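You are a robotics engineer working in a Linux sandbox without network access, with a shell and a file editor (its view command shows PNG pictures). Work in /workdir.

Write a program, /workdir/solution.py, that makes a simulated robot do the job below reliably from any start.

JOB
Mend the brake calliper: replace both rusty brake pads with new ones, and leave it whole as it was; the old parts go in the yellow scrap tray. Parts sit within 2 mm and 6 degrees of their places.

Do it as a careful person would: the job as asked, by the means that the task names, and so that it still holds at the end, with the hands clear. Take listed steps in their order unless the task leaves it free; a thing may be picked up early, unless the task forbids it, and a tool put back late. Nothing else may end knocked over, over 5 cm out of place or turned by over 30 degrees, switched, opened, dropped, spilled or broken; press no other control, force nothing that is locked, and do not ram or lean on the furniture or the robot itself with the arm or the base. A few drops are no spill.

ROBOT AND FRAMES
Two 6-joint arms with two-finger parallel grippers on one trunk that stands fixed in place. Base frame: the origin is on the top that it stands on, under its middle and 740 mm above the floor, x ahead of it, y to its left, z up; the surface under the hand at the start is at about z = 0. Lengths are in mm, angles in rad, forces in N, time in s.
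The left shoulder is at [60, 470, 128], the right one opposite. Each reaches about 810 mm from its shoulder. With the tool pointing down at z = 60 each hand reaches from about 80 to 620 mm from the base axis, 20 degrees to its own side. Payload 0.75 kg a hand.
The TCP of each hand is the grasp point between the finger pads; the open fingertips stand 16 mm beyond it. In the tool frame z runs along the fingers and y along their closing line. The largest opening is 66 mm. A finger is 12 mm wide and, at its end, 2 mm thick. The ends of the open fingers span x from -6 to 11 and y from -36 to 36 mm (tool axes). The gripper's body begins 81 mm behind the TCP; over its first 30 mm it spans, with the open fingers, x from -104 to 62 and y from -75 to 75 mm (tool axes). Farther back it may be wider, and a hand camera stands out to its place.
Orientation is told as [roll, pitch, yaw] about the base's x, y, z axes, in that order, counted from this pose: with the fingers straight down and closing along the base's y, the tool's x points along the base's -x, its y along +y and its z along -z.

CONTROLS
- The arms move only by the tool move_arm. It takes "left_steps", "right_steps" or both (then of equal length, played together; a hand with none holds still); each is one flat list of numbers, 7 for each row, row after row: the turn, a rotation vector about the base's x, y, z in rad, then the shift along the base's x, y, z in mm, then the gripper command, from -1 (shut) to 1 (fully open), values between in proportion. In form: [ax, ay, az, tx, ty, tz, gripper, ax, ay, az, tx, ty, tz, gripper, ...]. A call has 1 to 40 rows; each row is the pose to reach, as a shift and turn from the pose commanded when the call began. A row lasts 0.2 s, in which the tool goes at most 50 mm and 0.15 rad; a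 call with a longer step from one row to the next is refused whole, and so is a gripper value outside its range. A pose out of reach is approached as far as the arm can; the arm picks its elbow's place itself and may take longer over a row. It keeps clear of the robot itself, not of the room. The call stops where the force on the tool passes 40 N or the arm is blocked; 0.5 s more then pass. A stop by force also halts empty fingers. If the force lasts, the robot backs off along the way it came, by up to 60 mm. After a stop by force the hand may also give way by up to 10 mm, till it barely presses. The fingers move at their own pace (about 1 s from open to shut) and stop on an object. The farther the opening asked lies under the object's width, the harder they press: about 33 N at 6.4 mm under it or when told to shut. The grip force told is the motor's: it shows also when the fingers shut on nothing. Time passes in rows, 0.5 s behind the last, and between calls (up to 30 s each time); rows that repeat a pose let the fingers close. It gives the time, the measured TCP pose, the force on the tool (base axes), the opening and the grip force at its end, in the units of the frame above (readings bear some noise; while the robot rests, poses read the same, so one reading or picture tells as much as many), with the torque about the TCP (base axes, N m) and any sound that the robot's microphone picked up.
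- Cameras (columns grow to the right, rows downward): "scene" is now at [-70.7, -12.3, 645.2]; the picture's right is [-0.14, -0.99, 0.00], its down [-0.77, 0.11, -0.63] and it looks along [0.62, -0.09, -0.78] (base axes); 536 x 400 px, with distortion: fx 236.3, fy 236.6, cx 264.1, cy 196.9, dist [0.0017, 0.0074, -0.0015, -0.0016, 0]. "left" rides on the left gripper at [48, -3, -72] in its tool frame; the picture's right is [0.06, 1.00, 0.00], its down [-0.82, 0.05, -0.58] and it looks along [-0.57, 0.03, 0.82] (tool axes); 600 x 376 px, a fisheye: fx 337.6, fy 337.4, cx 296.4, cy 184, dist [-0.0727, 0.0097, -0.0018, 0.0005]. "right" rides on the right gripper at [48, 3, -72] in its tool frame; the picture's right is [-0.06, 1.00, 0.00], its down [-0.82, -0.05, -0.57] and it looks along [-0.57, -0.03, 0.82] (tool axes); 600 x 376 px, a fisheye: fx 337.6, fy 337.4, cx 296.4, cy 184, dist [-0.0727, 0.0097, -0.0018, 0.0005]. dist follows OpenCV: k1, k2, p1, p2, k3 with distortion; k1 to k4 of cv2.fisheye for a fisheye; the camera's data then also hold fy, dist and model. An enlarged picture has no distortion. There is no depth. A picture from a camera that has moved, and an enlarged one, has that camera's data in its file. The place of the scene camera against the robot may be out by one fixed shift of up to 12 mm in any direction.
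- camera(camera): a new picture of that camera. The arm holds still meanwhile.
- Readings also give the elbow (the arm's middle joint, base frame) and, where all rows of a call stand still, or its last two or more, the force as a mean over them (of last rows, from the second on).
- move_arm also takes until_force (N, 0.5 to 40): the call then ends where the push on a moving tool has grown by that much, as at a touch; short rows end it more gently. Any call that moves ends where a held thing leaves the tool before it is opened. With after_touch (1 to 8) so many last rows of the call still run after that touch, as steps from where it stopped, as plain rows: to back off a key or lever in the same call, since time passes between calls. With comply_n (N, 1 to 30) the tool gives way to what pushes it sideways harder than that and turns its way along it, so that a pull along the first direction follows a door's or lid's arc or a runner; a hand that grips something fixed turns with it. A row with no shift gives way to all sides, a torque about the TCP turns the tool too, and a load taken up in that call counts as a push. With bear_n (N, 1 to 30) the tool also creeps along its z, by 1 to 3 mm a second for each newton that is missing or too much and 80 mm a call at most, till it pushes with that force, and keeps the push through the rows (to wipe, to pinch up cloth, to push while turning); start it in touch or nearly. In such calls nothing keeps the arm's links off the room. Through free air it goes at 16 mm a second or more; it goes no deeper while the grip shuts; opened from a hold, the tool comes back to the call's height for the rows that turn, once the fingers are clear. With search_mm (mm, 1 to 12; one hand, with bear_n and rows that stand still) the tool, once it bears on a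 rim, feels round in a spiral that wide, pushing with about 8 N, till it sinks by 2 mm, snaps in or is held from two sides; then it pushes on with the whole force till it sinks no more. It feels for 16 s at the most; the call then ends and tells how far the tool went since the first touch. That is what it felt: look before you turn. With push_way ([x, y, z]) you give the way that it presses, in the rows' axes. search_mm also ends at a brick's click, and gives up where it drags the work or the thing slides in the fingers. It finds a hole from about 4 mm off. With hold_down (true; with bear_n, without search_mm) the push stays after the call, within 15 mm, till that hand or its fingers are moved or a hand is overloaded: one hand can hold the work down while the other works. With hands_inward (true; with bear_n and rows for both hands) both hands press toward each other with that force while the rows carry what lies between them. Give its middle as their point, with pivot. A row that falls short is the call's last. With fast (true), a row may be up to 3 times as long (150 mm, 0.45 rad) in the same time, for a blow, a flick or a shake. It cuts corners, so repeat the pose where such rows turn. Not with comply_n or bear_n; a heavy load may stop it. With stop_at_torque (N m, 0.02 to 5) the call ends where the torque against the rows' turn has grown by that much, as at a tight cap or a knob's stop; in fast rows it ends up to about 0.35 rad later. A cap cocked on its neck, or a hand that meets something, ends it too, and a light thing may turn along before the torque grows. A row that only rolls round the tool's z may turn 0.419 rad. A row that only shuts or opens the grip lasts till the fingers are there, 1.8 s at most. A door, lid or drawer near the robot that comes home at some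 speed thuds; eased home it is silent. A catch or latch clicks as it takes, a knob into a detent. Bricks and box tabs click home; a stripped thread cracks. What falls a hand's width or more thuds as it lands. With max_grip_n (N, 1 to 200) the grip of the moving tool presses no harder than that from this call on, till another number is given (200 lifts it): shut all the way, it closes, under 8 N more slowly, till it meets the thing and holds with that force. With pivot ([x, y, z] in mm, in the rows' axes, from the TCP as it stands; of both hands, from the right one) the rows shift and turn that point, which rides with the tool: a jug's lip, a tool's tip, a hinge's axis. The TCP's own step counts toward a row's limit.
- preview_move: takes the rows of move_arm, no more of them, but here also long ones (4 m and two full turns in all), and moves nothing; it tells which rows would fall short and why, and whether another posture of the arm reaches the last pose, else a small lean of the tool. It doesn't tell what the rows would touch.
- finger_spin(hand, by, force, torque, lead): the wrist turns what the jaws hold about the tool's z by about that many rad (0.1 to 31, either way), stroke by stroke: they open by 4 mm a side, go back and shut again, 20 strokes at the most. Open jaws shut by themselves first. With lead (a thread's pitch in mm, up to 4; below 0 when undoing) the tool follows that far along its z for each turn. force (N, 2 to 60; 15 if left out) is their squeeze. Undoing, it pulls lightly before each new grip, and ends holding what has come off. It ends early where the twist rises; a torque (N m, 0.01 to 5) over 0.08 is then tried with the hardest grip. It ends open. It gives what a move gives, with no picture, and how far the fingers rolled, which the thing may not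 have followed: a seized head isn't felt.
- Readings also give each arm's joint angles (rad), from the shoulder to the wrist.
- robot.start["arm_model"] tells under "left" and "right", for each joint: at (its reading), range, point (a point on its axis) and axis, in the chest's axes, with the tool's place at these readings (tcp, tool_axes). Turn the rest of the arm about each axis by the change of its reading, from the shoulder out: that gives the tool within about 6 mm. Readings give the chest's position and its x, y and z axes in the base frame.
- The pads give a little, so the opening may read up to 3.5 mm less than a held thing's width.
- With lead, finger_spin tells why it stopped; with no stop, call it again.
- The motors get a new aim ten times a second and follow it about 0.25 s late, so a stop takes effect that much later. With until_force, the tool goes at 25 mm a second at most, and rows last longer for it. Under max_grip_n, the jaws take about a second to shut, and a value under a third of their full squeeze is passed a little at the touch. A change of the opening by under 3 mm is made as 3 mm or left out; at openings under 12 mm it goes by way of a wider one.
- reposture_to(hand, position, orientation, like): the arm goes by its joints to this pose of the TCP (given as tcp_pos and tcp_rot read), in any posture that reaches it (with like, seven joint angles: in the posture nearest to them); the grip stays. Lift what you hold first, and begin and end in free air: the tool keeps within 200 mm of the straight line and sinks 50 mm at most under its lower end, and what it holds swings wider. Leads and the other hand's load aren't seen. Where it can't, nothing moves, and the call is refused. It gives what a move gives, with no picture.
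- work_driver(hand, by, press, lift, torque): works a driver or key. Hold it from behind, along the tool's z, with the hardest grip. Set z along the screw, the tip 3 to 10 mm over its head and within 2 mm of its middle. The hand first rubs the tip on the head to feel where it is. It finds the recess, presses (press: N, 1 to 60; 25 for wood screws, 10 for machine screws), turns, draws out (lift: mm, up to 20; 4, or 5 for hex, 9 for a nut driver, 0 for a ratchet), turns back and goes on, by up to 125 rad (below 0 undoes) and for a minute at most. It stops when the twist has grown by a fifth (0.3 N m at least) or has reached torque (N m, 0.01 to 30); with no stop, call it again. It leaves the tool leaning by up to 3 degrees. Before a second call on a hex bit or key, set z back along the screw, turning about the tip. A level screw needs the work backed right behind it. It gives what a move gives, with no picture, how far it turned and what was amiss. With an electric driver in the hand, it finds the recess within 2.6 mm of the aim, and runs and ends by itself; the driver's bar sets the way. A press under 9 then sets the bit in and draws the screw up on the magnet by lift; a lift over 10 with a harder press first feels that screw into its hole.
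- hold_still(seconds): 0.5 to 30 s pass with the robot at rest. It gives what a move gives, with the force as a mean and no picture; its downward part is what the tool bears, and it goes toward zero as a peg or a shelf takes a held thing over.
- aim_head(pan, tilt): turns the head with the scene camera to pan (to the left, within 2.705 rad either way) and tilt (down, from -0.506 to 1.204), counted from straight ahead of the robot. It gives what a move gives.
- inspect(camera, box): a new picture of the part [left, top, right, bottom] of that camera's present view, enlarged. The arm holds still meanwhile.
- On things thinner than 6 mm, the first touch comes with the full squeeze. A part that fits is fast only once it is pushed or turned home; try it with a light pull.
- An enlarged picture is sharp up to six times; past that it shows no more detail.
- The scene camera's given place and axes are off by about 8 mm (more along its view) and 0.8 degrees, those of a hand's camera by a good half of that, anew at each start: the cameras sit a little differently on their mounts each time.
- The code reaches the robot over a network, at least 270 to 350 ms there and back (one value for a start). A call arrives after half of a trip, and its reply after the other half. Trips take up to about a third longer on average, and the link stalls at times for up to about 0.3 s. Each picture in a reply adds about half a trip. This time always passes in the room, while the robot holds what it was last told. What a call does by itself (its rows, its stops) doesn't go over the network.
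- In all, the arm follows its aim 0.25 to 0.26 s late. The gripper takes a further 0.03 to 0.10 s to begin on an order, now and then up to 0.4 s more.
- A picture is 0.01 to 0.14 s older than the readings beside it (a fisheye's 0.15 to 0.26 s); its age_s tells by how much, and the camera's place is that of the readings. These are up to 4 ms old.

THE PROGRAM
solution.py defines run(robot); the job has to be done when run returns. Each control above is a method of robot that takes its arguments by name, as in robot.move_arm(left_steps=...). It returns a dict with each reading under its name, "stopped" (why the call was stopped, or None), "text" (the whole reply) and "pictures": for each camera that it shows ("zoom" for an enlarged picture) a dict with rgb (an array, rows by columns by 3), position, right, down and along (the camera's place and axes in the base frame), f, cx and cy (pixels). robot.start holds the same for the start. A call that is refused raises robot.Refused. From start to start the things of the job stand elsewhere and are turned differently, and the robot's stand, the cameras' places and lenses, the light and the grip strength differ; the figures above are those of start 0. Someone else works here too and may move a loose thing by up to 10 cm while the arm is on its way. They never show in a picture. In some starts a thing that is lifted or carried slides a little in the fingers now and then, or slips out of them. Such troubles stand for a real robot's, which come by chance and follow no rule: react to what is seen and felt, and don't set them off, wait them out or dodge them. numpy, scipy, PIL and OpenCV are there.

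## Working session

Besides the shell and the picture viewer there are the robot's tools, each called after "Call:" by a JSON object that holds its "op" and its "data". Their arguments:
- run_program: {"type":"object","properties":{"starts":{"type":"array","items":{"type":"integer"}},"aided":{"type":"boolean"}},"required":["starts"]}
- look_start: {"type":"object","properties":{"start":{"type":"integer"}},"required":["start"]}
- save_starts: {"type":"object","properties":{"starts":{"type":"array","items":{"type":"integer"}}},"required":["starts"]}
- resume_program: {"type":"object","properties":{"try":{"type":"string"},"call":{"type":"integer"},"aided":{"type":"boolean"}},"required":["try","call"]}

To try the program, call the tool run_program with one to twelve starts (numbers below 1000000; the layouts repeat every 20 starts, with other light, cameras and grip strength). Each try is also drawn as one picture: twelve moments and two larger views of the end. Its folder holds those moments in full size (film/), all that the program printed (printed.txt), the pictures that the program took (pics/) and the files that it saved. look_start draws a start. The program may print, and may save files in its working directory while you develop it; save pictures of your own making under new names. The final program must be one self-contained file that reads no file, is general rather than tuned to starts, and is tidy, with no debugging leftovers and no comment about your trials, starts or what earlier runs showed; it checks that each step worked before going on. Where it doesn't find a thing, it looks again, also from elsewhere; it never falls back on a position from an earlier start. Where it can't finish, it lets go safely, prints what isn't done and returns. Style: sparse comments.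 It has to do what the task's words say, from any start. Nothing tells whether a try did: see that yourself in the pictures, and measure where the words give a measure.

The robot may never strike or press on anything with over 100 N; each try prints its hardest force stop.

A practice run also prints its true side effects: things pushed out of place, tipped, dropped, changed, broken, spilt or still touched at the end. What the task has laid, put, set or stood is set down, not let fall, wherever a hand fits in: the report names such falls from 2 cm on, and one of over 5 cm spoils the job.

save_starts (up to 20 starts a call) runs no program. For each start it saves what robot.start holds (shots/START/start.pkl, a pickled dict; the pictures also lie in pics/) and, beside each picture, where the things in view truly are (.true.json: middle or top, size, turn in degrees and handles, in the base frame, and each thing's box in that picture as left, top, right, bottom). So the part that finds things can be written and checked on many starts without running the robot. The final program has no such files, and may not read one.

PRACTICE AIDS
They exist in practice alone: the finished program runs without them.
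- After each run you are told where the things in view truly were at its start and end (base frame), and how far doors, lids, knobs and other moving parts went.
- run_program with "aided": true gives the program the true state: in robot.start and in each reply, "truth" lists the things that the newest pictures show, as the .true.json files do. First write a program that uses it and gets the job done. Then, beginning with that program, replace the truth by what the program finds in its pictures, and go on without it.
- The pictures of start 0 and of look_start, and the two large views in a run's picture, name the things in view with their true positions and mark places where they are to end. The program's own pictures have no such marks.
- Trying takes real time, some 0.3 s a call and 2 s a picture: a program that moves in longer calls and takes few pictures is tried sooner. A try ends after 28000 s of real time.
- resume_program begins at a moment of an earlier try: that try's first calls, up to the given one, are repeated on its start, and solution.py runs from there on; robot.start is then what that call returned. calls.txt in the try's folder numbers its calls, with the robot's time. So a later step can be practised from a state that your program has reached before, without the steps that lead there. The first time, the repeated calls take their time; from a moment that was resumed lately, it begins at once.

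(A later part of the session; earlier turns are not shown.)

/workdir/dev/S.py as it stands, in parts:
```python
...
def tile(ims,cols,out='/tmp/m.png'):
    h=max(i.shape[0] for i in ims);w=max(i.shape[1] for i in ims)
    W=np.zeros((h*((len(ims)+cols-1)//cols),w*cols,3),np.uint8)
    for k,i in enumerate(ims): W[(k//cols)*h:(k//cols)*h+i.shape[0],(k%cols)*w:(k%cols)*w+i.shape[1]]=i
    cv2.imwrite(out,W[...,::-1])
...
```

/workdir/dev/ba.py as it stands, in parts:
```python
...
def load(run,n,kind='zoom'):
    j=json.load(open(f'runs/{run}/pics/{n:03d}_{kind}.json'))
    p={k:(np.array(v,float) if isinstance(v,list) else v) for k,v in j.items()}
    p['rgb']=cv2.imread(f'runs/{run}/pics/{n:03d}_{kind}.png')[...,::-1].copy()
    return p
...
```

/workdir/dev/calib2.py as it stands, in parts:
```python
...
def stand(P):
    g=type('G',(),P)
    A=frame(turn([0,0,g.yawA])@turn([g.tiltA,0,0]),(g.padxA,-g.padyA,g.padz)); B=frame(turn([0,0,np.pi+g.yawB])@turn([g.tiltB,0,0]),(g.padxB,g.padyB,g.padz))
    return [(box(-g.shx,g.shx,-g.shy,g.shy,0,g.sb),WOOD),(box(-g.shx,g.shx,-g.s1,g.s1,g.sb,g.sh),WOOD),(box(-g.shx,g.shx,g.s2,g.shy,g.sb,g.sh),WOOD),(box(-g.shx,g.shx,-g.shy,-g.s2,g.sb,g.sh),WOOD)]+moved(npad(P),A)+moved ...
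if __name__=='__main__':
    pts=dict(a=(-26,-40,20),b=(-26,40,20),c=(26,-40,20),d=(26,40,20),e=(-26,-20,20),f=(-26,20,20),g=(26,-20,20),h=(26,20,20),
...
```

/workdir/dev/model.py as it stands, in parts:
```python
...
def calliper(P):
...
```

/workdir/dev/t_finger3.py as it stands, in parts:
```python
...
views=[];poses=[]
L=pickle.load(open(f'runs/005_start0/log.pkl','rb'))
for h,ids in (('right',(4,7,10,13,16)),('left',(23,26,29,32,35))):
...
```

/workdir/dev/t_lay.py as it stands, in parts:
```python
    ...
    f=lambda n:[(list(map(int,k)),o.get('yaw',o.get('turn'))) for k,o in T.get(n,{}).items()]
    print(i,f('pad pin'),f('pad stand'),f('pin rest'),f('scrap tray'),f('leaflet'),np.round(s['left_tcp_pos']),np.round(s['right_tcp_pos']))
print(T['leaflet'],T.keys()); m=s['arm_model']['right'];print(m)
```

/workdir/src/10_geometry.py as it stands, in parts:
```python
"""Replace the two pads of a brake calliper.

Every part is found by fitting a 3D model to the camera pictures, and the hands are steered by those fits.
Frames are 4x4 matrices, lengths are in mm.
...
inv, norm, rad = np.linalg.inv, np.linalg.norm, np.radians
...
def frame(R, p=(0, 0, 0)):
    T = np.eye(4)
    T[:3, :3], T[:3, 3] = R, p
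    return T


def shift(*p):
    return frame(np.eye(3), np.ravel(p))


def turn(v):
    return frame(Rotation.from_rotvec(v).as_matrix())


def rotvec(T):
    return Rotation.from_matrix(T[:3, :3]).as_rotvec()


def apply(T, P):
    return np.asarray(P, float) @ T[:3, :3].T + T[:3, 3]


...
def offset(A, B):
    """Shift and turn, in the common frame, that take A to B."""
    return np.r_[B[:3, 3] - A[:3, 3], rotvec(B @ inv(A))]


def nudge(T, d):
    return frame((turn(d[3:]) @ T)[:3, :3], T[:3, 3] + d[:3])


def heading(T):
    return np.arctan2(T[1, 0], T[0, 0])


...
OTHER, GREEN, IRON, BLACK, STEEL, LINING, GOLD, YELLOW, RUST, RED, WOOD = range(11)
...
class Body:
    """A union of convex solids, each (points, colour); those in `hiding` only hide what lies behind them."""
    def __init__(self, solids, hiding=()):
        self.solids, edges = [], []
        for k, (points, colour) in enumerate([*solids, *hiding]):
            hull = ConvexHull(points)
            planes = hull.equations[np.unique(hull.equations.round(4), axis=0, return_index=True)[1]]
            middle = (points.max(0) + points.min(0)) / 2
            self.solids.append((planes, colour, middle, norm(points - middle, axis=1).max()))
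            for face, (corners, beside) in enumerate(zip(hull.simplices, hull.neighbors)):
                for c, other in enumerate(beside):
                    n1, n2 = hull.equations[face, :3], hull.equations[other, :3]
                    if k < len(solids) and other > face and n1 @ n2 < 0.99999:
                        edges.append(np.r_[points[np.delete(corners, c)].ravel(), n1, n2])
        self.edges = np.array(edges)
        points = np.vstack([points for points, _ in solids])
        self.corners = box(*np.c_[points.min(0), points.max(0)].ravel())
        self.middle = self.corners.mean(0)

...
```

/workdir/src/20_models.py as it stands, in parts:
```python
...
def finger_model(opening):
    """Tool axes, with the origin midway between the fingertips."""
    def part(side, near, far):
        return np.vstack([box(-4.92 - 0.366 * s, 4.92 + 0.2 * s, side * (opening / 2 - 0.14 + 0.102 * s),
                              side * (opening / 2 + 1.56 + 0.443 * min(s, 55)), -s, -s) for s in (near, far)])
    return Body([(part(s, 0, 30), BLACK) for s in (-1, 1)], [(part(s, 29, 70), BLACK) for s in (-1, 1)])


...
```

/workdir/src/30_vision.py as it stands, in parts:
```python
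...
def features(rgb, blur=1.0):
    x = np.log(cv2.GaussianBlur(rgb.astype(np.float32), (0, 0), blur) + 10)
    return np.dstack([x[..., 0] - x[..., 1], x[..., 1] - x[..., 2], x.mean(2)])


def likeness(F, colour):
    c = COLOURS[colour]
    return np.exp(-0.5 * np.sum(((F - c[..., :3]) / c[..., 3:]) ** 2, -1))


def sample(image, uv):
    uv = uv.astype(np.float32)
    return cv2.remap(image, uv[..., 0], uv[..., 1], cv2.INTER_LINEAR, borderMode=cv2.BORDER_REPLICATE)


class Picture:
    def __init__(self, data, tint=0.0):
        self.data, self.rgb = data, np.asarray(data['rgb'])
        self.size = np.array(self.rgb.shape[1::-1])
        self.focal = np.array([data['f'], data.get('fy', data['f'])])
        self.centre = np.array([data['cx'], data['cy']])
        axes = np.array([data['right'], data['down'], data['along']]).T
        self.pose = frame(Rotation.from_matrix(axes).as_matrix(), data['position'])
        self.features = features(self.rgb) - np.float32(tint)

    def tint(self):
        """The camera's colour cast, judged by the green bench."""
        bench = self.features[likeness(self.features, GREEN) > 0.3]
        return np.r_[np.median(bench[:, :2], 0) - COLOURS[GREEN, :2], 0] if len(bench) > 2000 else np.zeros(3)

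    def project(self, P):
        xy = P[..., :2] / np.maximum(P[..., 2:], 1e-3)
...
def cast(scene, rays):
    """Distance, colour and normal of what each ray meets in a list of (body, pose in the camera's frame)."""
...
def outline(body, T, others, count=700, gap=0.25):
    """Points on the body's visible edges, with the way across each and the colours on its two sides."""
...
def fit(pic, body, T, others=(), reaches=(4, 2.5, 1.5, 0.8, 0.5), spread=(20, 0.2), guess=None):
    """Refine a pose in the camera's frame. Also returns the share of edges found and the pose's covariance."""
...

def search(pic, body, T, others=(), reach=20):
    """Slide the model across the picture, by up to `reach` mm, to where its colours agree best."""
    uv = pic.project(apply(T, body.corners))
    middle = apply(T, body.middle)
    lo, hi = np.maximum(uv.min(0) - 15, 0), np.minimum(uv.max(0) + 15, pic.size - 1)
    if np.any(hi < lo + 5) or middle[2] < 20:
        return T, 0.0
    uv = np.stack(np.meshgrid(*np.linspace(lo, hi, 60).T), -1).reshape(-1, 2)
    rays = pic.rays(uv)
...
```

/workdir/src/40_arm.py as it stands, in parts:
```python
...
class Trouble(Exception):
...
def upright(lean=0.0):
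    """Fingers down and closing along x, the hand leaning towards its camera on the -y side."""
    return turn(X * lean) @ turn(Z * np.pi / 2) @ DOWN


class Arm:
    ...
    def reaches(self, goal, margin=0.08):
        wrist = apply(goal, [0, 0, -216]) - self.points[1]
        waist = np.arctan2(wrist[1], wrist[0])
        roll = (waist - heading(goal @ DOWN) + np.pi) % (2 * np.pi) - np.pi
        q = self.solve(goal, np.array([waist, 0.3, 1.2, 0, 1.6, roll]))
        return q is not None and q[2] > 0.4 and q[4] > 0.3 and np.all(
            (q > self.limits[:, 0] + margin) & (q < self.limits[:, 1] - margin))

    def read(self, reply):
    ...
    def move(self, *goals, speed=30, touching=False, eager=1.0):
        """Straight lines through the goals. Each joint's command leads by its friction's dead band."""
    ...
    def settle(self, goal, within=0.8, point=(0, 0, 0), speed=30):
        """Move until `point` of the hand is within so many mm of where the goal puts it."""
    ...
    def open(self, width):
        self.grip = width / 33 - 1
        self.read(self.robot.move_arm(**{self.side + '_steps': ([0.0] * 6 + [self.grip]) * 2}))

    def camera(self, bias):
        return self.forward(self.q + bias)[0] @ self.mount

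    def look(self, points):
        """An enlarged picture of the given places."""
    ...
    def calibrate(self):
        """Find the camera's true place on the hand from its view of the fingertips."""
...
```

View /tmp/m.png

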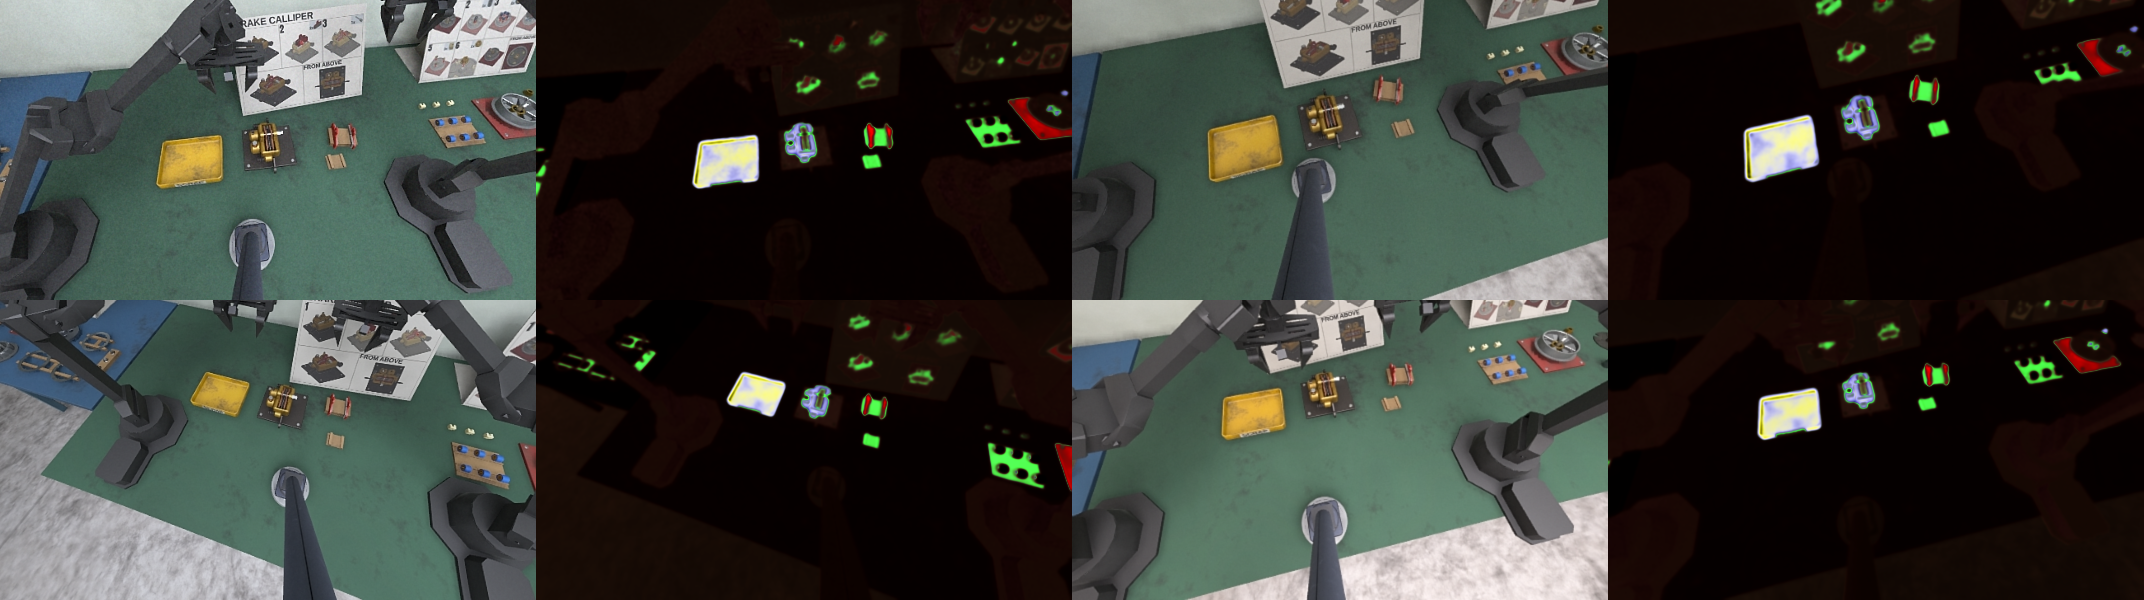

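```bash
cd /workdir && python3 - <<'E'
s=open('src/10_geometry.py').read()
s=s.replace('''        self.solids, edges = [], []
''','''        self.shape, self.solids, edges = solids, [], []
''')
open('src/10_geometry.py','w').write(s)
s=open('src/30_vision.py').read()
s=s.replace('''        self.features = features(self.rgb) - np.float32(tint)
''','''        self.features = features(self.rgb) - np.float32(tint)
        self.aim, self.maps = np.eye(4), {}

    def map(self, colour):
        if colour not in self.maps:
            self.maps[colour] = np.sqrt(likeness(self.features, colour))
        return self.maps[colour]
''')
a=s.index('def search')
s=s[:a]+'''def search(pic, body, T, others=(), reach=20, grid=48, steps=33):
    """Slide the model across the picture, by up to `reach` mm, to where its colours agree best."""
    uv = pic.project(apply(T, body.corners))
    middle = apply(T, body.middle)
    lo, hi = uv.min(0) - 0.1 * np.ptp(uv, axis=0).max(), uv.max(0) + 0.1 * np.ptp(uv, axis=0).max()
    lo, hi = np.maximum(lo, 0), np.minimum(hi, pic.size - 1)
    if np.any(hi < lo + 5) or middle[2] < 20:
        return T, 0.0
    uv = np.stack(np.meshgrid(*np.linspace(lo, hi, grid).T), -1).reshape(-1, 2)
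    rays = pic.rays(uv)
    far, colours, _ = cast([(body, T)], rays)
    blocked = cast(others, rays)[0] < np.minimum(far, norm(middle))
    on = (colours != OTHER) & ~blocked
    around = (cv2.dilate(on.reshape(grid, grid).astype(np.uint8), np.ones((7, 7))).ravel() > 0) & (far > 1e3) & ~blocked
    if on.sum() < 10:
        return T, 0.0
    steps = np.linspace(-1, 1, steps) * reach * pic.focal[0] / norm(middle)
    shifts = np.stack(np.meshgrid(steps, steps), -1).reshape(-1, 2)
    score, counted = np.zeros(len(shifts)), 0.0
    for colour in np.unique(colours[on]):
        k = on & (colours == colour)
        weight = np.sqrt(k.sum())
        score += weight * sample(pic.map(colour), shifts[:, None] + uv[k]).mean(1)
        if around.any():
            score -= weight * 0.7 * sample(pic.map(colour), shifts[:, None] + uv[around]).mean(1)
        counted += weight
    score = score / counted - 0.03 * np.sum((shifts / steps[-1]) ** 2, 1)
    start = np.clip(pic.project(middle), 0, pic.size)
    a, b = pic.rays([start, start + shifts[score.argmax()]])
    return turn(np.cross(a, b)) @ T, score.max()


def on_level(pic, directions, height):
    """Where rays of the camera meet a level plane."""
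    d = directions @ pic.pose[:3, :3].T
    return pic.pose[:3, 3] + d * (height - pic.pose[2, 3]) / np.minimum(d[..., 2:], -1e-3)


def search_level(pic, body, pose, turns, others=(), reach=20):
    """The best (score, pose) among poses turned about the vertical and shifted along the bench."""
    middle, found = apply(pose, body.middle), []
    for angle in turns:
        turned = shift(middle) @ turn(Z * angle) @ shift(-middle) @ pose
        T, score = search(pic, body, inv(pic.pose) @ turned, others, reach, grid=32, steps=15)
        found.append((score, shift(on_level(pic, apply(T, body.middle), middle[2]) - middle) @ turned))
    return max(found, key=lambda f: f[0])


def blobs(pic, body, pose, colour, others):
    """The pose, shifted to each place within the arms' range that shows the body's main colour."""
    middle = apply(pose, body.middle)
    size = np.ptp(body.corners, axis=0).max() * pic.focal[0] / pic.pose[2, 3]
    like = cv2.GaussianBlur(pic.map(colour), (0, 0), size / 5)
    peaks = (like == cv2.dilate(like, np.ones((int(size / 2) + 1,) * 2))) & (like > 0.1)
    rays = pic.rays(np.argwhere(peaks)[np.argsort(-like[peaks]), ::-1])
    P = on_level(pic, rays, middle[2])
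    wanted = (P[:, 0] > -60) & (P[:, 0] < 560) & (np.abs(P[:, 1]) < 500) & (cast(others, rays)[0] > 5e3)
    return [shift(p - middle) @ pose for p in P[wanted][:8]]


'''
open('src/30_vision.py','w').write(s)
E
cat > src/50_bench.py <<'E'
# ---------------------------------------------------------------- what is where

class Thing:
    def __init__(self, name, body, colour, on=None, at=None):
        self.name, self.body, self.colour, self.on, self.at = name, body, colour, on, at

    @property
    def known(self):
        return self.on.known if isinstance(self.on, Thing) else self.at is not None

    @property
    def pose(self):
        return self.at if self.on is None else self.on.pose @ self.at

    def put(self, on, pose):
        self.on, self.at = on, pose if on is None else inv(on.pose) @ pose

    def corners(self):
        return apply(self.pose, self.body.corners)


class Bench:
    """Keeps the things' places and the arms' joint offsets in one Kalman filter."""

    def __init__(self, robot):
        self.robot = robot
        self.left, self.right = Arm(robot, 'left'), Arm(robot, 'right')
        self.tray, self.calliper = Thing('scrap tray', TRAY, YELLOW), Thing('calliper', CALLIPER, GOLD)
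        self.stand, self.rest = Thing('pad stand', STAND, WOOD), Thing('pin rest', REST, WOOD)
        self.pin = Thing('pad pin', PIN, STEEL, self.calliper, PIN_SEAT)
        self.old = [Thing('rusty pad', OLD_PAD, RUST, self.calliper, T) for T in PAD_SEATS]
        self.new = [Thing('new pad', NEW_PAD, RED, self.stand, T) for T in STAND_SLOTS]
        self.fixtures = [self.tray, self.calliper, self.stand, self.rest]
        self.things = [*self.fixtures, self.pin, *self.old, *self.new]
        self.slots = {item: slice(6 * k, 6 * k + 6) for k, item in enumerate([self.left, self.right, *self.fixtures])}
        self.covariance = np.diag(np.r_[np.tile(rad([1, 1, 1, 2.5, 2.5, 2.5]), 2), np.zeros(24)] ** 2)
        self.last_seen_from = {arm: arm.q for arm in (self.left, self.right)}
        self.overview = Picture(robot.start['pictures']['scene'])
        self.tint = self.overview.tint()

    def scene(self, pic, without=(), arm=None):
        bodies = [(t.body, t.pose) for t in self.things if t.known and t not in without]
        if arm is not None:
            bodies.append((finger_model(arm.opening), arm.pose))
        return [(body, inv(pic.pose) @ pose) for body, pose in bodies]

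    def whole(self, thing):
        """The thing and what it carries, as a list and as one body."""
        parts = [t for t in self.things if t.on is thing]
        solids = [(apply(t.at, points), colour) for t in parts for points, colour in t.body.shape]
        return [thing, *parts], Body(thing.body.shape + solids) if parts and thing is self.stand else thing.body

    def forget(self, thing, pose, spread=15):
        thing.put(None, pose)
        if thing in self.slots:
            k = self.slots[thing]
            self.covariance[k], self.covariance[:, k] = 0, 0
            self.covariance[k, k] = np.diag([spread, spread, 1.5, 0.002, 0.002, 0.15]) ** 2

    def spot(self, thing, overview, lying=(np.eye(4),)):
        """Find a thing on the bench with the head camera."""
        group, body = self.whole(thing)
        others = self.scene(overview, group)
        found = [search_level(overview, body, pose, rad(np.arange(0, 360, 30)), others)
                 for T in lying for pose in blobs(overview, body, T, thing.colour, others)]
        for score, pose in sorted(found, key=lambda f: -f[0])[:3]:
            uv = overview.project(apply(inv(overview.pose) @ pose, body.corners))
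            half = np.maximum((0.8 * np.ptp(uv, axis=0) / overview.size).max(), 1 / 12) * overview.size
            middle = np.clip(uv.mean(0), half, overview.size - half)
            reply = self.robot.inspect(camera='scene', box=[int(v) for v in (*(middle - half), *(middle + half))])
            pic = Picture(reply['pictures']['zoom'], self.tint)
            others, fits = self.scene(pic, group), []
            for quarter in range(4):
                score, T = search_level(pic, body, pose, rad(np.arange(-40, 41, 10) + 90 * quarter), others, 14)
                T, share, _ = fit(pic, body, inv(pic.pose) @ T, others, (8, 6, 4, 2.5, 1.5), (15, 0.05))
                fits.append((share + score, share, pic.pose @ T))
            _, share, T = max(fits, key=lambda f: f[0])
            if share > 0.55:
                middle = apply(pose, body.middle)
                level = turn(Z * heading(T @ inv(pose))) @ frame(pose[:3, :3]) @ shift(-body.middle)
                self.forget(thing, shift(on_level(pic, apply(inv(pic.pose) @ T, body.middle), middle[2])) @ level)
                return True
        return False

    def update(self, arm, pic, thing, seen, noise):
        a, t = self.slots[arm], self.slots[thing]
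        self.covariance[a, a] += np.diag((0.006 * (arm.q - self.last_seen_from[arm])) ** 2 + 0.001 ** 2)
        self.last_seen_from[arm] = arm.q

        def miss(x):
            expected = inv(arm.camera(arm.bias + x[a]) @ pic.aim) @ nudge(thing.pose, x[t])
            return offset(np.eye(4), inv(expected @ centred) @ seen @ centred)

        centred = shift(self.whole(thing)[1].middle)
        x, noise = np.zeros(len(self.covariance)), 4 * noise + np.diag(np.repeat([0.2, 0.003], 3) ** 2)
        for _ in range(2):
            r, H = miss(x), np.zeros((6, len(x)))
            for k in np.r_[a, t]:
                H[:, k] = (r - miss(x + 1e-5 * np.eye(len(x))[k])) / 1e-5
            gain = self.covariance @ H.T @ inv(H @ self.covariance @ H.T + noise)
            x = gain @ (r + H @ x)
        self.covariance -= gain @ H @ self.covariance
        for item, k in self.slots.items():
            if isinstance(item, Arm):
                item.bias = item.bias + x[k]
            elif item.known:
                item.at = nudge(item.at, x[k])
        pic.pose = arm.camera(arm.bias) @ pic.aim

    def track(self, arm, pic, thing):
        """Refit a fixture in a hand's picture; False if it isn't about where it was."""
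        group, body = self.whole(thing)
        others = self.scene(pic, group if body is not thing.body else [thing], arm)
        expected = inv(pic.pose) @ thing.pose
        T, share, noise = fit(pic, body, expected, others, (3, 2, 1.2, 0.7, 0.5), (5, 0.04))
        if share < 0.6:
            wide = search(pic, body, expected, others, 25)[0]
            wide = fit(pic, body, wide, others, (10, 7, 5, 3, 2, 1.2, 0.7, 0.5), (15, 0.08))
            T, share, noise = max((T, share, noise), wide, key=lambda f: f[1])
        if share < 0.4:
            return False
        if thing is not self.calliper and norm(offset(expected, T)[:3]) > 4:
            self.forget(thing, thing.pose)
        self.update(arm, pic, thing, T, noise)
        return True

    def measure(self, arm, pic, part, spread=(3, 0.05), reaches=(3, 2, 1.2, 0.7, 0.5)):
        """Refit a pad or the pin; False if it isn't about where it was."""
        T, share, _ = fit(pic, part.body, inv(pic.pose) @ part.pose, self.scene(pic, [part], arm), reaches, spread)
        if share > 0.45:
            part.put(part.on, pic.pose @ T)
        return share > 0.45


E
cat > dev/t_spot.py <<'E'
from S import *
class R:
    def __init__(s,st): s.start=st
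    def inspect(s,camera,box):
        d=dict(s.start['pictures']['scene']); x0,y0,x1,y1=box; k=536/(x1-x0)
        d['rgb']=cv2.resize(d['rgb'][y0:y1,x0:x1],None,fx=k,fy=k,interpolation=cv2.INTER_CUBIC)
        d['f']*=k;d['fy']=d.get('fy',d['f']/k)*k;d['cx']=(d['cx']-x0+.5)*k-.5;d['cy']=(d['cy']-y0+.5)*k-.5
        return {'pictures':{'zoom':d}}
for i in range(0,20,2):
    s=pickle.load(open(f'shots/{i}/start.pkl','rb')); b=Bench(R(s)); ov=Picture(s['pictures']['scene'],b.tint)
    o=[];t=time.time()
    for th in b.fixtures:
        ok=b.spot(th,ov); o.append((th.pose[:2,3].round().tolist(),round(np.degrees(heading(th.pose)))) if ok else None)
    print(i,o,round(time.time()-t,1))
E
python3 dev/t_spot.py
```

```text
0 [None, None, None, None] 10.0
2 [None, None, None, None] 9.0
4 [None, None, None, None] 10.2
6 [None, None, None, None] 11.2
8 [None, None, None, None] 9.4
10 [None, None, None, None] 9.5
12 [None, None, None, None] 9.1
14 [None, None, None, None] 12.1
16 [None, None, None, None] 10.6
18 [None, None, None, None] 9.2
```

```bash
cd /workdir && cat > src/60_job.py <<'E'
# ---------------------------------------------------------------- the job

CLEAR = 140
PIN_GRIP = shift(0, -10, -5.5)
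EAR_GRIP = shift(0, 1.8, 37)


def raised(pose, height):
    return shift(Z * height) @ pose


class Job(Bench):
    def park(self, arm):
        self.fly(arm, shift(260, 430 * arm.outward, 200) @ turn(Z * np.pi * (arm is self.left)) @ upright())

    def fly(self, arm, goal):
        here = arm.pose
        way = [raised(T, CLEAR - T[2, 3]) for T in (here, goal) if T[2, 3] < CLEAR]
        if norm(offset(here, goal)[:2]) < 25:
            way = []
        if arm.move(*way, goal):
            raise Trouble(f'the {arm.side} hand met something on its way')

    def find(self, thing):
        for attempt in range(2):
            if self.spot(thing, Picture(self.robot.camera(camera='scene')['pictures']['scene'], self.tint)):
                return
        raise Trouble(f'the {thing.name} was not found')

    def observe(self, arm, fixture, *parts, **how):
        pic = arm.look(np.vstack([t.corners() for t in (fixture, *parts)]))
        found = self.track(arm, pic, fixture)
        return all([self.measure(arm, pic, part, **how) for part in parts]) and found

    def line_up(self, arm, goal, fixture, *parts, within=0.8, point=(0, 0, 0)):
        for _ in range(5):
            arm.settle(goal(), within, point)
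            self.observe(arm, fixture, *parts)
            if norm(apply(goal(), point) - apply(arm.pose, point)) < 1.5 * within:
                return

    def lean_for(self, arm, places, leans):
        for lean in rad(leans):
            if all(arm.reaches(T @ upright(lean)) for T in places):
                return upright(lean)
        raise Trouble(f'the work is out of the {arm.side} hand\'s reach')

    def grasp(self, arm, part, goal, opening):
        fixture = part.on
        arm.grip = opening / 33 - 1
        self.fly(arm, raised(goal(), 50))
        self.line_up(arm, lambda: raised(goal(), 50), fixture, part, within=6)
        self.line_up(arm, lambda: raised(goal(), 22), fixture, part, within=1.5)
        self.line_up(arm, goal, fixture, part)
        pose = part.pose
        arm.open(0)
        part.put(arm, pose)
        self.observe(arm, fixture, part)

    def pull_pin(self):
        arm, seat = self.right, self.calliper.pose @ PIN_SEAT @ PIN_GRIP
        hold = self.lean_for(arm, [seat, raised(seat, 65), self.rest.pose @ PIN_ON_REST @ PIN_GRIP], (10, 5, 15, 20, 25))
        self.grasp(arm, self.pin, lambda: self.calliper.pose @ PIN_SEAT @ PIN_GRIP @ hold, 26)
        start = arm.pose
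        for d in (10, 20, 30, 45, 60):
            arm.move(shift(self.calliper.pose[:3, 1] * -d) @ start, speed=4, touching=True)
            self.observe(arm, self.calliper, self.pin)

    def lay_pin(self):
        arm, pin = self.right, self.pin

        def goal(height):
            return raised(self.rest.pose @ PIN_ON_REST @ inv(pin.at), height)
        self.fly(arm, goal(60))
        self.line_up(arm, lambda: goal(60), self.rest, pin, within=6)
        self.line_up(arm, lambda: goal(12), self.rest, pin, within=1.5)
        self.line_up(arm, lambda: goal(0.5), self.rest, pin)
        pose = pin.pose
        arm.open(24)
        pin.put(self.rest, pose)
        arm.move(raised(arm.pose, 30))
        self.observe(arm, self.rest, pin, spread=(4, 0.4))

    def take_out(self, pad):
        arm = self.left

        def ear():
            return shift(apply(pad.pose @ EAR_GRIP, [0, 0, 0])) @ frame(self.calliper.pose[:3, :3]) @ HALF_TURN
        hold = self.lean_for(arm, [ear(), raised(ear(), 65)], (10, 15, 20, 25, 30))
        self.grasp(arm, pad, lambda: ear() @ hold, 32)
        start = arm.pose
        for d in (10, 30, 62):
            arm.move(raised(start, d), speed=5, touching=True)
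            self.observe(arm, self.calliper, pad)

    def scrap(self, pad, place):
        arm = self.left
        side = np.sign(pad.pose[1, 1])
        back = np.eye(4) if side > 0 else HALF_TURN
        if self.tray.pose[1, 1] < 0:
            self.forget(self.tray, self.tray.pose @ HALF_TURN)

        def goal(height, tilt):
            return self.tray.pose @ shift(0, place, 4 + height) @ turn(X * tilt) @ back @ inv(pad.at)
        self.fly(arm, goal(70, 0))
        self.line_up(arm, lambda: goal(70, 0), self.tray, pad, within=8)
        self.line_up(arm, lambda: goal(30, 0.7), self.tray, pad, within=4)
        arm.settle(goal(6, 0.7), 2)
        pose = pad.pose
        arm.open(34)
        pad.put(self.tray, pose)
        arm.move(raised(arm.pose, 60))
        self.observe(arm, self.tray)

    def fit_pad(self, pad, seat):
        arm = self.right
        flip = seat @ inv(PAD_SEATS[0])
        if self.stand.pose[1, 1] < 0:
            self.forget(self.stand, self.stand.pose @ HALF_TURN)

        def ear():
            return shift(apply(pad.pose @ EAR_GRIP, [0, 0, 0])) @ frame(self.stand.pose[:3, :3])
        over = shift(apply(self.calliper.pose @ seat @ EAR_GRIP, [0, 0, 0])) @ frame(self.calliper.pose[:3, :3])
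        hold = self.lean_for(arm, [ear(), raised(over, 65)], (10, 15, 20, 25, 30))
        self.grasp(arm, pad, lambda: ear() @ hold, 32)
        arm.move(raised(arm.pose, 30), speed=5)
        self.observe(arm, self.stand, pad)

        def goal(y, z):
            return self.calliper.pose @ flip @ shift(0, y, z) @ inv(pad.at)
        self.fly(arm, goal(-9, 100))
        for y, z, within in ((-9, 100, 2), (-10.5, 70, 0.8), (-10.8, 55, 1.2)):
            self.line_up(arm, lambda: goal(y, z), self.calliper, pad, within=within, point=pad.at[:3, 3])
        arm.move(goal(-10.6, 38), speed=4, touching=True)
        self.observe(arm, self.calliper, pad)
        pose = pad.pose
        arm.open(30)
        pad.put(self.calliper, pose)
        arm.move(raised(arm.pose, 30), speed=8)
        self.observe(arm, self.calliper, pad)

    def fit_pin(self):
        arm, pin = self.right, self.pin
        seat = self.calliper.pose @ PIN_SEAT @ PIN_GRIP

        def head():
            return shift(apply(pin.pose, [0, 0, 0])) @ turn(Z * np.arctan2(-pin.pose[0, 1], pin.pose[1, 1])) @ PIN_GRIP
        hold = self.lean_for(arm, [seat, raised(seat, 65), head()], (10, 5, 15, 20, 25))
        self.grasp(arm, pin, lambda: head() @ hold, 24)
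        arm.move(raised(arm.pose, 20), speed=8)
        self.observe(arm, self.rest, pin)

        def goal(out, up=0):
            return self.calliper.pose @ PIN_SEAT @ shift(0, -out, up) @ inv(pin.at)
        self.fly(arm, goal(62, 20))
        for out, within in ((60, 2), (51, 0.6)):
            self.line_up(arm, lambda: goal(out), self.calliper, pin, within=within, point=apply(pin.at, [0, 47, 0]))
        for out in (40, 30, 20, 10, 0, -8, -16):
            arm.move(goal(out), speed=3, touching=True)
            self.observe(arm, self.calliper, pin)
        arm.move(arm.pose, touching=True)
        pose = pin.pose
        arm.open(26)
        pin.put(self.calliper, pose)
        arm.move(raised(arm.pose, 40), speed=8)
        self.observe(arm, self.calliper, pin, *self.new)

    def mend(self):
        for arm in (self.left, self.right):
            arm.grip = 0.0
            self.park(arm)
            arm.calibrate()
        for thing in self.fixtures:
            self.find(thing)
        self.pull_pin()
        self.lay_pin()
        self.park(self.right)
        for pad, place in zip(self.old[::-1], (-10, 55)):
            self.take_out(pad)
            self.scrap(pad, place)
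        self.park(self.left)
        for pad, seat in zip(self.new[::-1], PAD_SEATS[::-1]):
            self.fit_pad(pad, seat)
        self.fit_pin()
        self.park(self.right)


def run(robot):
    try:
        Job(robot).mend()
    except Trouble as trouble:
        print('Not done:', trouble)
E
cat > dev/debug.py <<'E'


# ================= DEBUG
import pickle, sys, traceback, time
np.set_printoptions(linewidth=200, suppress=True, precision=1)
_LOG = []; _FITS = []; _N = [0]
class _R:
    def __init__(s, r): s._r = r; s.start = r.start; s.Refused = r.Refused
    def __getattr__(s, n):
        def call(**k):
            r = getattr(s._r, n)(**k); _N[0] += 1
            _LOG.append((n, k, r))
            if r.get('stopped'): print('   STOPPED', _N[0], n, r['stopped'])
            if 'sound' in r or 'heard' in r.get('text', '') or 'microphone' in r.get('text', ''): print('   SOUND', _N[0], r.get('sound'), r['text'][-200:])
            return r
        return call
def _rel(T):
    return f'{T[:3,3]} {np.degrees(rotvec(T))}'
_fit = fit
def fit(pic, body, T, others=(), *a, **k):
    out = _fit(pic, body, T, others, *a, **k); _FITS.append((_N[0], sys._getframe(1).f_code.co_name, body, T, list(others), out, pic.pose.copy())); return out
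def _wrap(cls, name, after=None, before=None):
    f = getattr(cls, name, None)
    if f is None: return
    def g(s, *a, **k):
        if before: before(s, *a, **k)
        r = f(s, *a, **k)
        if after: after(s, r, *a, **k)
        return r
    setattr(cls, name, g)
def _share(): return ' '.join(f'{f[5][1]:.2f}' for f in _FITS[-2:] if f[0] == _N[0])
_fix = [None]
def _t(s, r, arm, pic, thing, *a, **k):
    _fix[0] = thing
    print(f' {_N[0]} {arm.side[0]} {thing.name} {r} {_share()} tip {(inv(thing.pose)@arm.pose)[:3,3]} F {arm.force} w {arm.opening} lag {arm.lag*1e3}')
_wrap(Bench, 'track', _t)
_wrap(Bench, 'measure', lambda s, r, arm, pic, p, *a, **k: print(f'      {p.name} {r} {_FITS[-1][5][1]:.2f} at {_rel(inv(_fix[0].pose)@p.pose)}' + (f' in hand {_rel(inv(upright()@inv(p.at))if 0 else upright()@p.at)}' if p.on is arm else '')))
_wrap(Bench, 'spot', lambda s, r, t, *a, **k: print(f' {_N[0]} spot', t.name, r, _rel(t.pose) if r else '', [round(f[5][1], 2) for f in _FITS if f[0] == _N[0]]))
_wrap(Arm, 'calibrate', lambda s, r: print(f' {_N[0]} calibrate', r, _share(), _rel(inv(s.stated_mount) @ s.mount)))
for _n in 'pull_pin lay_pin take_out scrap fit_pad fit_pin press_pin rescue check'.split():
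    _wrap(Job, _n, before=lambda s, *a, _n=_n, **k: print('==', _n, _N[0]))
_init = Trouble.__init__
def _ti(s, *a): _init(s, *a); print('   TROUBLE', _N[0], *a)
Trouble.__init__ = _ti
_run = run
def run(robot):
    try: _run(_R(robot))
    except Exception: traceback.print_exc(file=sys.stdout)
    print('calls', _N[0], 'pictures', sum(n in ('inspect', 'camera') for n, _, _ in _LOG))
    def plain(b): return dict(vars(b))
    cache = {}
    P = lambda b: cache.setdefault(id(b), plain(b))
    for n, k, r in _LOG:
        for p in r.get('pictures', {}).values(): p['rgb'] = cv2.imencode('.jpg', np.asarray(p['rgb']), [cv2.IMWRITE_JPEG_QUALITY, 97, cv2.IMWRITE_JPEG_SAMPLING_FACTOR, cv2.IMWRITE_JPEG_SAMPLING_FACTOR_444])[1]
    pickle.dump(dict(start=robot.start, log=_LOG, fits=[(n, w, P(b), T, [(P(o), U) for o, U in oth], out, pp) for n, w, b, T, oth, out, pp in _FITS]), open('log.pkl', 'wb'))
E
cat > dev/build.py <<'E'
import glob,sys
s=''.join(open(f).read() for f in sorted(glob.glob('/workdir/src/*.py')))
if 'clean' not in sys.argv: s+=open('/workdir/dev/debug.py').read()
open('/workdir/solution.py','w').write(s)
compile(s,'solution.py','exec'); print(len(s.splitlines()),'lines')
E
cat > dev/show.py <<'E'
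"""show.py run cols scale call[,call...]  (suffix r = raw)"""
from S import *
def load(run):
    run=glob.glob(f'runs/{run}*')[0]; return pickle.load(open(run+'/log.pkl','rb'))
def B(d): b=Body.__new__(Body); b.__dict__.update(d); return b
def getpic(D,n):
    p=dict(list(D['log'][n-1][2]['pictures'].values())[0]); p['rgb']=cv2.imdecode(p['rgb'],1)
    cam=D['log'][n-1][1]['camera']; return Picture(p,Picture(D['start']['pictures'][cam]).tint())
if __name__=='__main__':
    D=load(sys.argv[1]); ims=[]
    for a in sys.argv[4].split(','):
        n=int(a.rstrip('r')); pic=getpic(D,n); im=(255*(pic.rgb/255.)**0.8).astype(np.uint8)
        fs=[f for f in D['fits'] if f[0]==n]; best={}
        for f in fs:
            k=(f[1],id(f[2]),round(f[3][0,3]/12) if f[1]=='measure' else 0)
            if k not in best or f[5][1]>best[k][5][1]: best[k]=f
        if not a.endswith('r'):
          for k,f in enumerate(best.values()):
            T=f[5][0];P=outline(B(f[2]),T,[(B(o),U) for o,U in f[4]],600)[0]
            for u,v in pic.project(apply(T,P)): cv2.circle(im,(int(u*8),int(v*8)),6,[(0,255,255),(255,0,255),(0,255,0),(255,255,0)][k%4],-1,cv2.LINE_AA,3)
        s=float(sys.argv[3]); im=cv2.resize(im,None,fx=s,fy=s,interpolation=cv2.INTER_AREA); cv2.putText(im,a,(3,14),0,0.5,(255,255,255)); ims.append(im)
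    tile(ims,int(sys.argv[2]))
E
python3 dev/build.py
```

```text
941 lines
```

Call:
{"op": "run_program", "data": {"starts": [0]}}

```text
start 0: the program ran to its end; ended at 74 s after 60 calls; force stops 0; side effects: none; picture: runs/008_start0/film.png
truly, at the start (base frame, mm): new brake pad middle [249.0, -272.0, 31.0], turned 81.0 degrees; new brake pad middle [241.0, -319.0, 31.0], turned -99.0 degrees; pad pin middle [245.0, -77.0, 81.0], turned -90.0 degrees; rusty brake pad middle [245.0, -64.0, 66.0], turned 90.0 degrees; rusty brake pad middle [245.0, -76.0, 66.0], turned -90.0 degrees; yellow scrap tray top [225.0, 150.0, 4.0], turned -90.0 degrees; scrap tray middle [225.0, 150.0, 14.0], turned -90.0 degrees; leaflet middle [478.0, -204.0, 133.0], turned -85.0 degrees; pad stand middle [245.0, -296.0, 10.0], turned -99.0 degrees; pin rest middle [175.0, -256.0, 7.0], turned -90.0 degrees; slide guide middle [324.0, -600.0, 9.0], turned 0.0 degrees; roller weight middle [254.0, -616.0, 16.0], turned -180.0 degrees; roller weight middle [197.0, -616.0, 16.0], turned 0.0 degrees; slide guide middle [324.0, -650.0, 9.0], turned 0.0 degrees; roller weight middle [254.0, -660.0, 16.0], turned -180.0 degrees; roller weight middle [197.0, -660.0, 16.0], turned 0.0 degrees
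truly, at the end (base frame, mm): new brake pad middle [249.0, -272.0, 31.0], turned 81.0 degrees; new brake pad middle [241.0, -319.0, 31.0], turned -99.0 degrees; pad pin middle [178.0, -252.0, 16.0], turned -178.0 degrees; rusty brake pad middle [245.0, -64.0, 66.0], turned 90.0 degrees; rusty brake pad middle [245.0, -76.0, 66.0], turned -90.0 degrees; yellow scrap tray top [225.0, 150.0, 4.0], turned -90.0 degrees; pad stand middle [245.0, -296.0, 10.0], turned -99.0 degrees; slide guide middle [324.0, -600.0, 9.0], turned 0.0 degrees; roller weight middle [254.0, -616.0, 16.0], turned -180.0 degrees; roller weight middle [197.0, -616.0, 16.0], turned 0.0 degrees; pin rest middle [175.0, -256.0, 7.0], turned -90.0 degrees; spring bolt middle [275.0, 635.0, 15.0], turned -90.0 degrees; spring bolt middle [235.0, 635.0, 15.0], turned -90.0 degrees; spring bolt middle [195.0, 635.0, 15.0], turned -90.0 degrees; bolt block middle [215.0, 635.0, 8.0], turned -90.0 degrees; spring bolt middle [155.0, 635.0, 15.0], turned -90.0 degrees
6  75.7] F [ 5.7 17.4 -0.2] w 10.8 lag [ -7.7 -16.4  12.4 -11.7  16.3   3.3]
      pad pin True 0.65 at [ -0.1 -37.1  80.7] [-0.7  0.6  0.3] in hand [-0.2  9.4  3.3] [-12.1   0.4  -0.2]
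   SOUND 39 None  joints allow a turn about the tool's z of: [3.491, -2.443]
chest position: [0.1, -0.2, 127.9]
chest axes: [[1.0, 0.0, 0.0], [0.0, 1.0, 0.0], [0.0, 0.0, 1.0]]
head pan, tilt: [-0.136, 0.89]
heard: pop
 40 r calliper True 0.67 tip [  0.3 -60.4  76.7] F [4.4 6.4 0.2] w 10.8 lag [ -4.6 -10.   11.6  -4.2  -2.    4.4]
      pad pin True 0.78 at [ -0.1 -51.7  81.9] [-1.3  0.5 -0.1] in hand [-0.3  9.5  3.6] [-11.9   0.2  -0.6]
 42 r calliper True 0.67 tip [  0.7 -75.2  77.1] F [ 3.2  5.9 -0.2] w 10.8 lag [-3.7 -7.5  7.9 -1.2 -5.5  3.8]
      pad pin True 0.74 at [  0.3 -68.5  82.8] [-0.7 -0.3 -0.1] in hand [-0.4  7.7  4.3] [-11.4  -0.5  -0.4]
 44 r calliper True 0.69 tip [  1.3 -90.8  77. ] F [ 3.1  7.7 -0.7] w 10.8 lag [ 0.1 -5.4  5.6 -5.7 -2.8 11. ]
      pad pin True 0.70 at [  1.  -85.1  84.3] [-1.3 -0.3 -0.5] in hand [-0.3  7.   6.1] [-12.1  -0.5  -0.4]
== lay_pin 44
 46 r pin rest True 0.32 0.73 tip [ 15.6 -16.3  75.9] F [-1.3  1.7  2.6] w 10.8 lag [-1.1 10.   6.5 -2.  -3.  -0.7]
      pad pin True 0.65 at [ 15.1 -10.5  82.7] [ 0.7  0.  -1.4] in hand [-0.6  7.1  5.4] [-12.   -0.2  -0.5]
 48 r pin rest True 0.65 tip [  2.4 -18.   70.4] F [4.5 3.9 0. ] w 10.8 lag [ 4.5 -7.   6.5 -2.  -3.   5.5]
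      pad pin True 0.66 at [  1.6 -11.   76.5] [ 1.  -0.1  0.3] in hand [-0.7  8.2  4.5] [-11.6  -0.2  -0.4]
 50 r pin rest True 0.72 tip [ -0.6 -19.8  22.2] F [1.5 0.3 2.7] w 10.8 lag [-4.   8.1  6.5  2.  -3.  -5.5]
      pad pin True 0.72 at [ -0.6 -10.3  25.8] [ 0.3 -0.9  0.2] in hand [ 0.  10.   1.7] [-11.   -1.   -0.1]
 53 r pin rest True 0.71 tip [  0.  -21.1  25. ] F [-3.5 -3.2 -0.3] w 10.8 lag [-3.   6.5 -4.9 -2.   0.7  2.8]
      pad pin True 0.73 at [ -0.4 -11.5  29.1] [ 0.3 -0.   0.2] in hand [-0.4 10.2  2.2] [-10.7  -1.   -0. ]
 56 r pin rest True 0.67 tip [  0.8 -21.1  12.6] F [ 1.2 -0.6  5.1] w 10.8 lag [ 3.5  9.4  6.  -2.   2.   2.7]
      pad pin True 0.69 at [  0.7 -11.9  17.1] [-0.   0.1 -0.4] in hand [-0.2  9.9  2.6] [-11.   -0.9  -0.1]
 59 r pin rest True 0.65 tip [  1.6 -20.3  42.9] F [ 1.2 -0.7 -4.5] w 23.8 lag [ 4.1 -5.5 -6.4  1.4  3.   2.1]
      pad pin True 0.74 at [  3.6 -12.6  17. ] [  1.2 -30.3   1. ]
== take_out 60
   TROUBLE 60 the work is out of the left hand's reach
Not done: the work is out of the left hand's reach
calls 60 pictures 26
```

```bash
cd /workdir && head -32 runs/008_start0/printed.txt; python3 - <<'E'
s=open('dev/debug.py').read()
s=s.replace("""            if 'sound' in r or 'heard' in r.get('text', '') or 'microphone' in r.get('text', ''): print('   SOUND', _N[0], r.get('sound'), r['text'][-200:])
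""","""            if 'heard' in r.get('text', ''): print('   SOUND', _N[0], r['text'][r['text'].index('heard'):][:80])
""")
open('dev/debug.py','w').write(s)
import pickle
D=pickle.load(open('runs/008_start0/log.pkl','rb'))
print(D['log'][38][2].keys()); print(D['log'][38][2]['text']); print([ (i+1,n[0]) for i,(n,k,r) in enumerate(D['log'])])
E
python3 dev/show.py 008 4 0.6 6,11,13,15,17,38,44,59
```

```text
 2 calibrate True 0.83 [ 3.3 -3.3  5.1] [-0.   0.1  0.1]
 4 calibrate True 0.72 [ 1.9 -5.7  7.5] [ 0.  -0.   0.5]
 6 spot scrap tray True [231.5 149.4   0. ] [0. 0. 0.] [np.float64(0.64), np.float64(0.11), np.float64(0.64), np.float64(0.11)]
 8 spot calliper True [251.6 -68.4  -0. ] [ 0.   0.  -0.6] [np.float64(0.68), np.float64(0.12), np.float64(0.57), np.float64(0.1)]
 10 spot pad stand True [ 249.2 -294.    -0. ] [  0.    0.  169.9] [np.float64(0.92), np.float64(0.1), np.float64(0.93), np.float64(0.08)]
 12 spot pin rest True [ 180.4 -253.3   -0. ] [ 0.   0.  -1.6] [np.float64(0.84), np.float64(0.23), np.float64(0.55), np.float64(0.24)]
== pull_pin 12
 16 r calliper True 0.06 0.51 tip [ 11.3 -42.2 123.1] F [ 0.4  0.1 -2.9] w 26.0 lag [  3.5 -10.   -6.5   2.    3.    3.1]
      pad pin True 0.77 at [  0.5 -24.8  83.6] [-1.3  0.6 -0.3]
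 18 r calliper True 0.66 tip [ -0.7 -30.5 126.4] F [4.3 6.9 0.3] w 26.0 lag [ 1.1 -9.8  6.5 -2.  -2.3  5.5]
      pad pin True 0.67 at [ -0.1 -25.   84.1] [-2.3  0.9 -0.3]
 22 r calliper True 0.64 tip [  0.5 -33.   96.8] F [-3.2 -3.1 -2.8] w 26.0 lag [-1.8 -6.4 -3.7 -0.4 -1.8  1.3]
      pad pin True 0.69 at [ -0.1 -24.9  83.2] [-1.4  0.7 -0. ]
 32 r calliper True 0.66 tip [ -0.3 -31.4  75.5] F [ 1.   3.4 -1.5] w 26.0 lag [ -1.2 -10.    0.8  -2.    0.    5.5]
      pad pin True 0.83 at [  0.1 -23.4  81.3] [-3.7  0.6 -0.5]
 34 r calliper True 0.69 tip [  0.6 -31.2  75.7] F [2.3 6.4 0.3] w 10.8 lag [ -1.2 -10.    0.8  -2.    0.    5.5]
      pad pin True 0.63 at [  0.2 -22.2  80.4] [-2.9  0.8 -0.2] in hand [-0.4  9.7  2.9] [-13.4   0.6  -0.4]
 36 r calliper True 0.67 tip [  0.5 -34.1  75.4] F [ 5.6 17.4  0.3] w 10.8 lag [-10.7 -21.3  19.5  -5.4   8.7  -4. ]
      pad pin True 0.72 at [ -0.  -25.1  80.6] [-0.6  0.4 -0.2] in hand [-0.5  9.8  3.4] [-11.9   0.3  -0.5]
 38 r calliper True 0.56 0.56 tip [  0.1 -45.6  75.7] F [ 5.7 17.4 -0.2] w 10.8 lag [ -7.7 -16.4  12.4 -11.7  16.3   3.3]
      pad pin True 0.65 at [ -0.1 -37.1  80.7] [-0.7  0.6  0.3] in hand [-0.2  9.4  3.3] [-12.1   0.4  -0.2]
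   SOUND 39 None  joints allow a turn about the tool's z of: [3.491, -2.443]
chest position: [0.1, -0.2, 127.9]
chest axes: [[1.0, 0.0, 0.0], [0.0, 1.0, 0.0], [0.0, 0.0, 1.0]]
head pan, tilt: [-0.136, 0.89]
heard: pop
 40 r calliper True 0.67 tip [  0.3 -60.4  76.7] F [4.4 6.4 0.2] w 10.8 lag [ -4.6 -10.   11.6  -4.2  -2.    4.4]
      pad pin True 0.78 at [ -0.1 -51.7  81.9] [-1.3  0.5 -0.1] in hand [-0.3  9.5  3.6] [-11.9   0.2  -0.6]
 42 r calliper True 0.67 tip [  0.7 -75.2  77.1] F [ 3.2  5.9 -0.2] w 10.8 lag [-3.7 -7.5  7.9 -1.2 -5.5  3.8]
      pad pin True 0.74 at [  0.3 -68.5  82.8] [-0.7 -0.3 -0.1] in hand [-0.4  7.7  4.3] [-11.4  -0.5  -0.4]
 44 r calliper True 0.69 tip [  1.3 -90.8  77. ] F [ 3.1  7.7 -0.7] w 10.8 lag [ 0.1 -5.4  5.6 -5.7 -2.8 11. ]
      pad pin True 0.70 at [  1.  -85.1  84.3] [-1.3 -0.3 -0.5] in hand [-0.3  7.   6.1] [-12.1  -0.5  -0.4]
dict_keys(['stopped', 'text', 'time', 'left_tcp_pos', 'left_tcp_rot', 'left_wrist_force', 'left_moment', 'left_grip_width', 'left_grip_force', 'left_joint angles', 'left_elbow', 'right_tcp_pos', 'right_tcp_rot', 'right_wrist_force', 'right_moment', 'right_grip_width', 'right_grip_force', 'right_joint angles', 'right_elbow', "right joints allow a turn about the tool's z of", 'chest position', 'chest axes', 'head pan, tilt', 'heard', 'pictures'])
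time: 48.8
left_tcp_pos: [256.9, 428.6, 224.2]
left_tcp_rot: [-0.038, -0.012, -1.571]
left_wrist_force: [3.8, -2.1, 3.3]
left_moment: [0.01, -0.1, 0.12]
left_grip_width: 33.0
left_grip_force: 0.0
left_joint angles: [0.188, -0.501, 0.0, 2.058, 0.017, 1.62, -1.382]
left_elbow: [-30.0, 487.2, 420.1]
right_tcp_pos: [240.0, -119.1, 95.8]
right_tcp_rot: [-0.028, -0.231, 1.555]
right_wrist_force: [4.4, 6.4, 0.2]
right_moment: [0.14, -0.01, 0.02]
right_grip_width: 10.8
right_grip_force: 32.6
right_joint angles: [1.054, 0.077, 0.0, 1.951, 0.106, 0.901, -0.555]
right_elbow: [101.1, -397.9, 422.9]
right joints allow a turn about the tool's z of: [3.491, -2.443]
chest position: [0.1, -0.2, 127.9]
chest axes: [[1.0, 0.0, 0.0], [0.0, 1.0, 0.0], [0.0, 0.0, 1.0]]
head pan, tilt: [-0.136, 0.89]
heard: pop
[(1, 'm'), (2, 'i'), (3, 'm'), (4, 'i'), (5, 'c'), (6, 'i'), (7, 'c'), (8, 'i'), (9, 'c'), (10, 'i'), (11, 'c'), (12, 'i'), (13, 'm'), (14, 'm'), (15, 'm'), (16, 'i'), (17, 'm'), (18, 'i'), (19, 'm'), (20, 'm'), (21, 'm'), (22, 'i'), (23, 'm'), (24, 'm'), (25, 'm'), (26, 'm'), (27, 'm'), (28, 'm'), (29, 'm'), (30, 'm'), (31, 'm'), (32, 'i'), (33, 'm'), (34, 'i'), (35, 'm'), (36, 'i'), (37, 'm'), (38, 'i'), (39, 'm'), (40, 'i'), (41, 'm'), (42, 'i'), (43, 'm'), (44, 'i'), (45, 'm'), (46, 'i'), (47, 'm'), (48, 'i'), (49, 'm'), (50, 'i'), (51, 'm'), (52, 'm'), (53, 'i'), (54, 'm'), (55, 'm'), (56, 'i'), (57, 'm'), (58, 'm'), (59, 'i'), (60, 'm')]Traceback (most recent call last):
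  File "/workdir/dev/show.py", line 12, in <module>
    n=int(a.rstrip('r')); pic=getpic(D,n); im=(255*(pic.rgb/255.)**0.8).astype(np.uint8)
                              ~~~~~~^^^^^
  File "/workdir/dev/show.py", line 7, in getpic
    p=dict(list(D['log'][n-1][2]['pictures'].values())[0]); p['rgb']=cv2.imdecode(p['rgb'],1)
           ~~~~~~~~~~~~~~~~~~~~~~~~~~~~~~~~~~~~~~~~~~~^^^
IndexError: list index out of range
```

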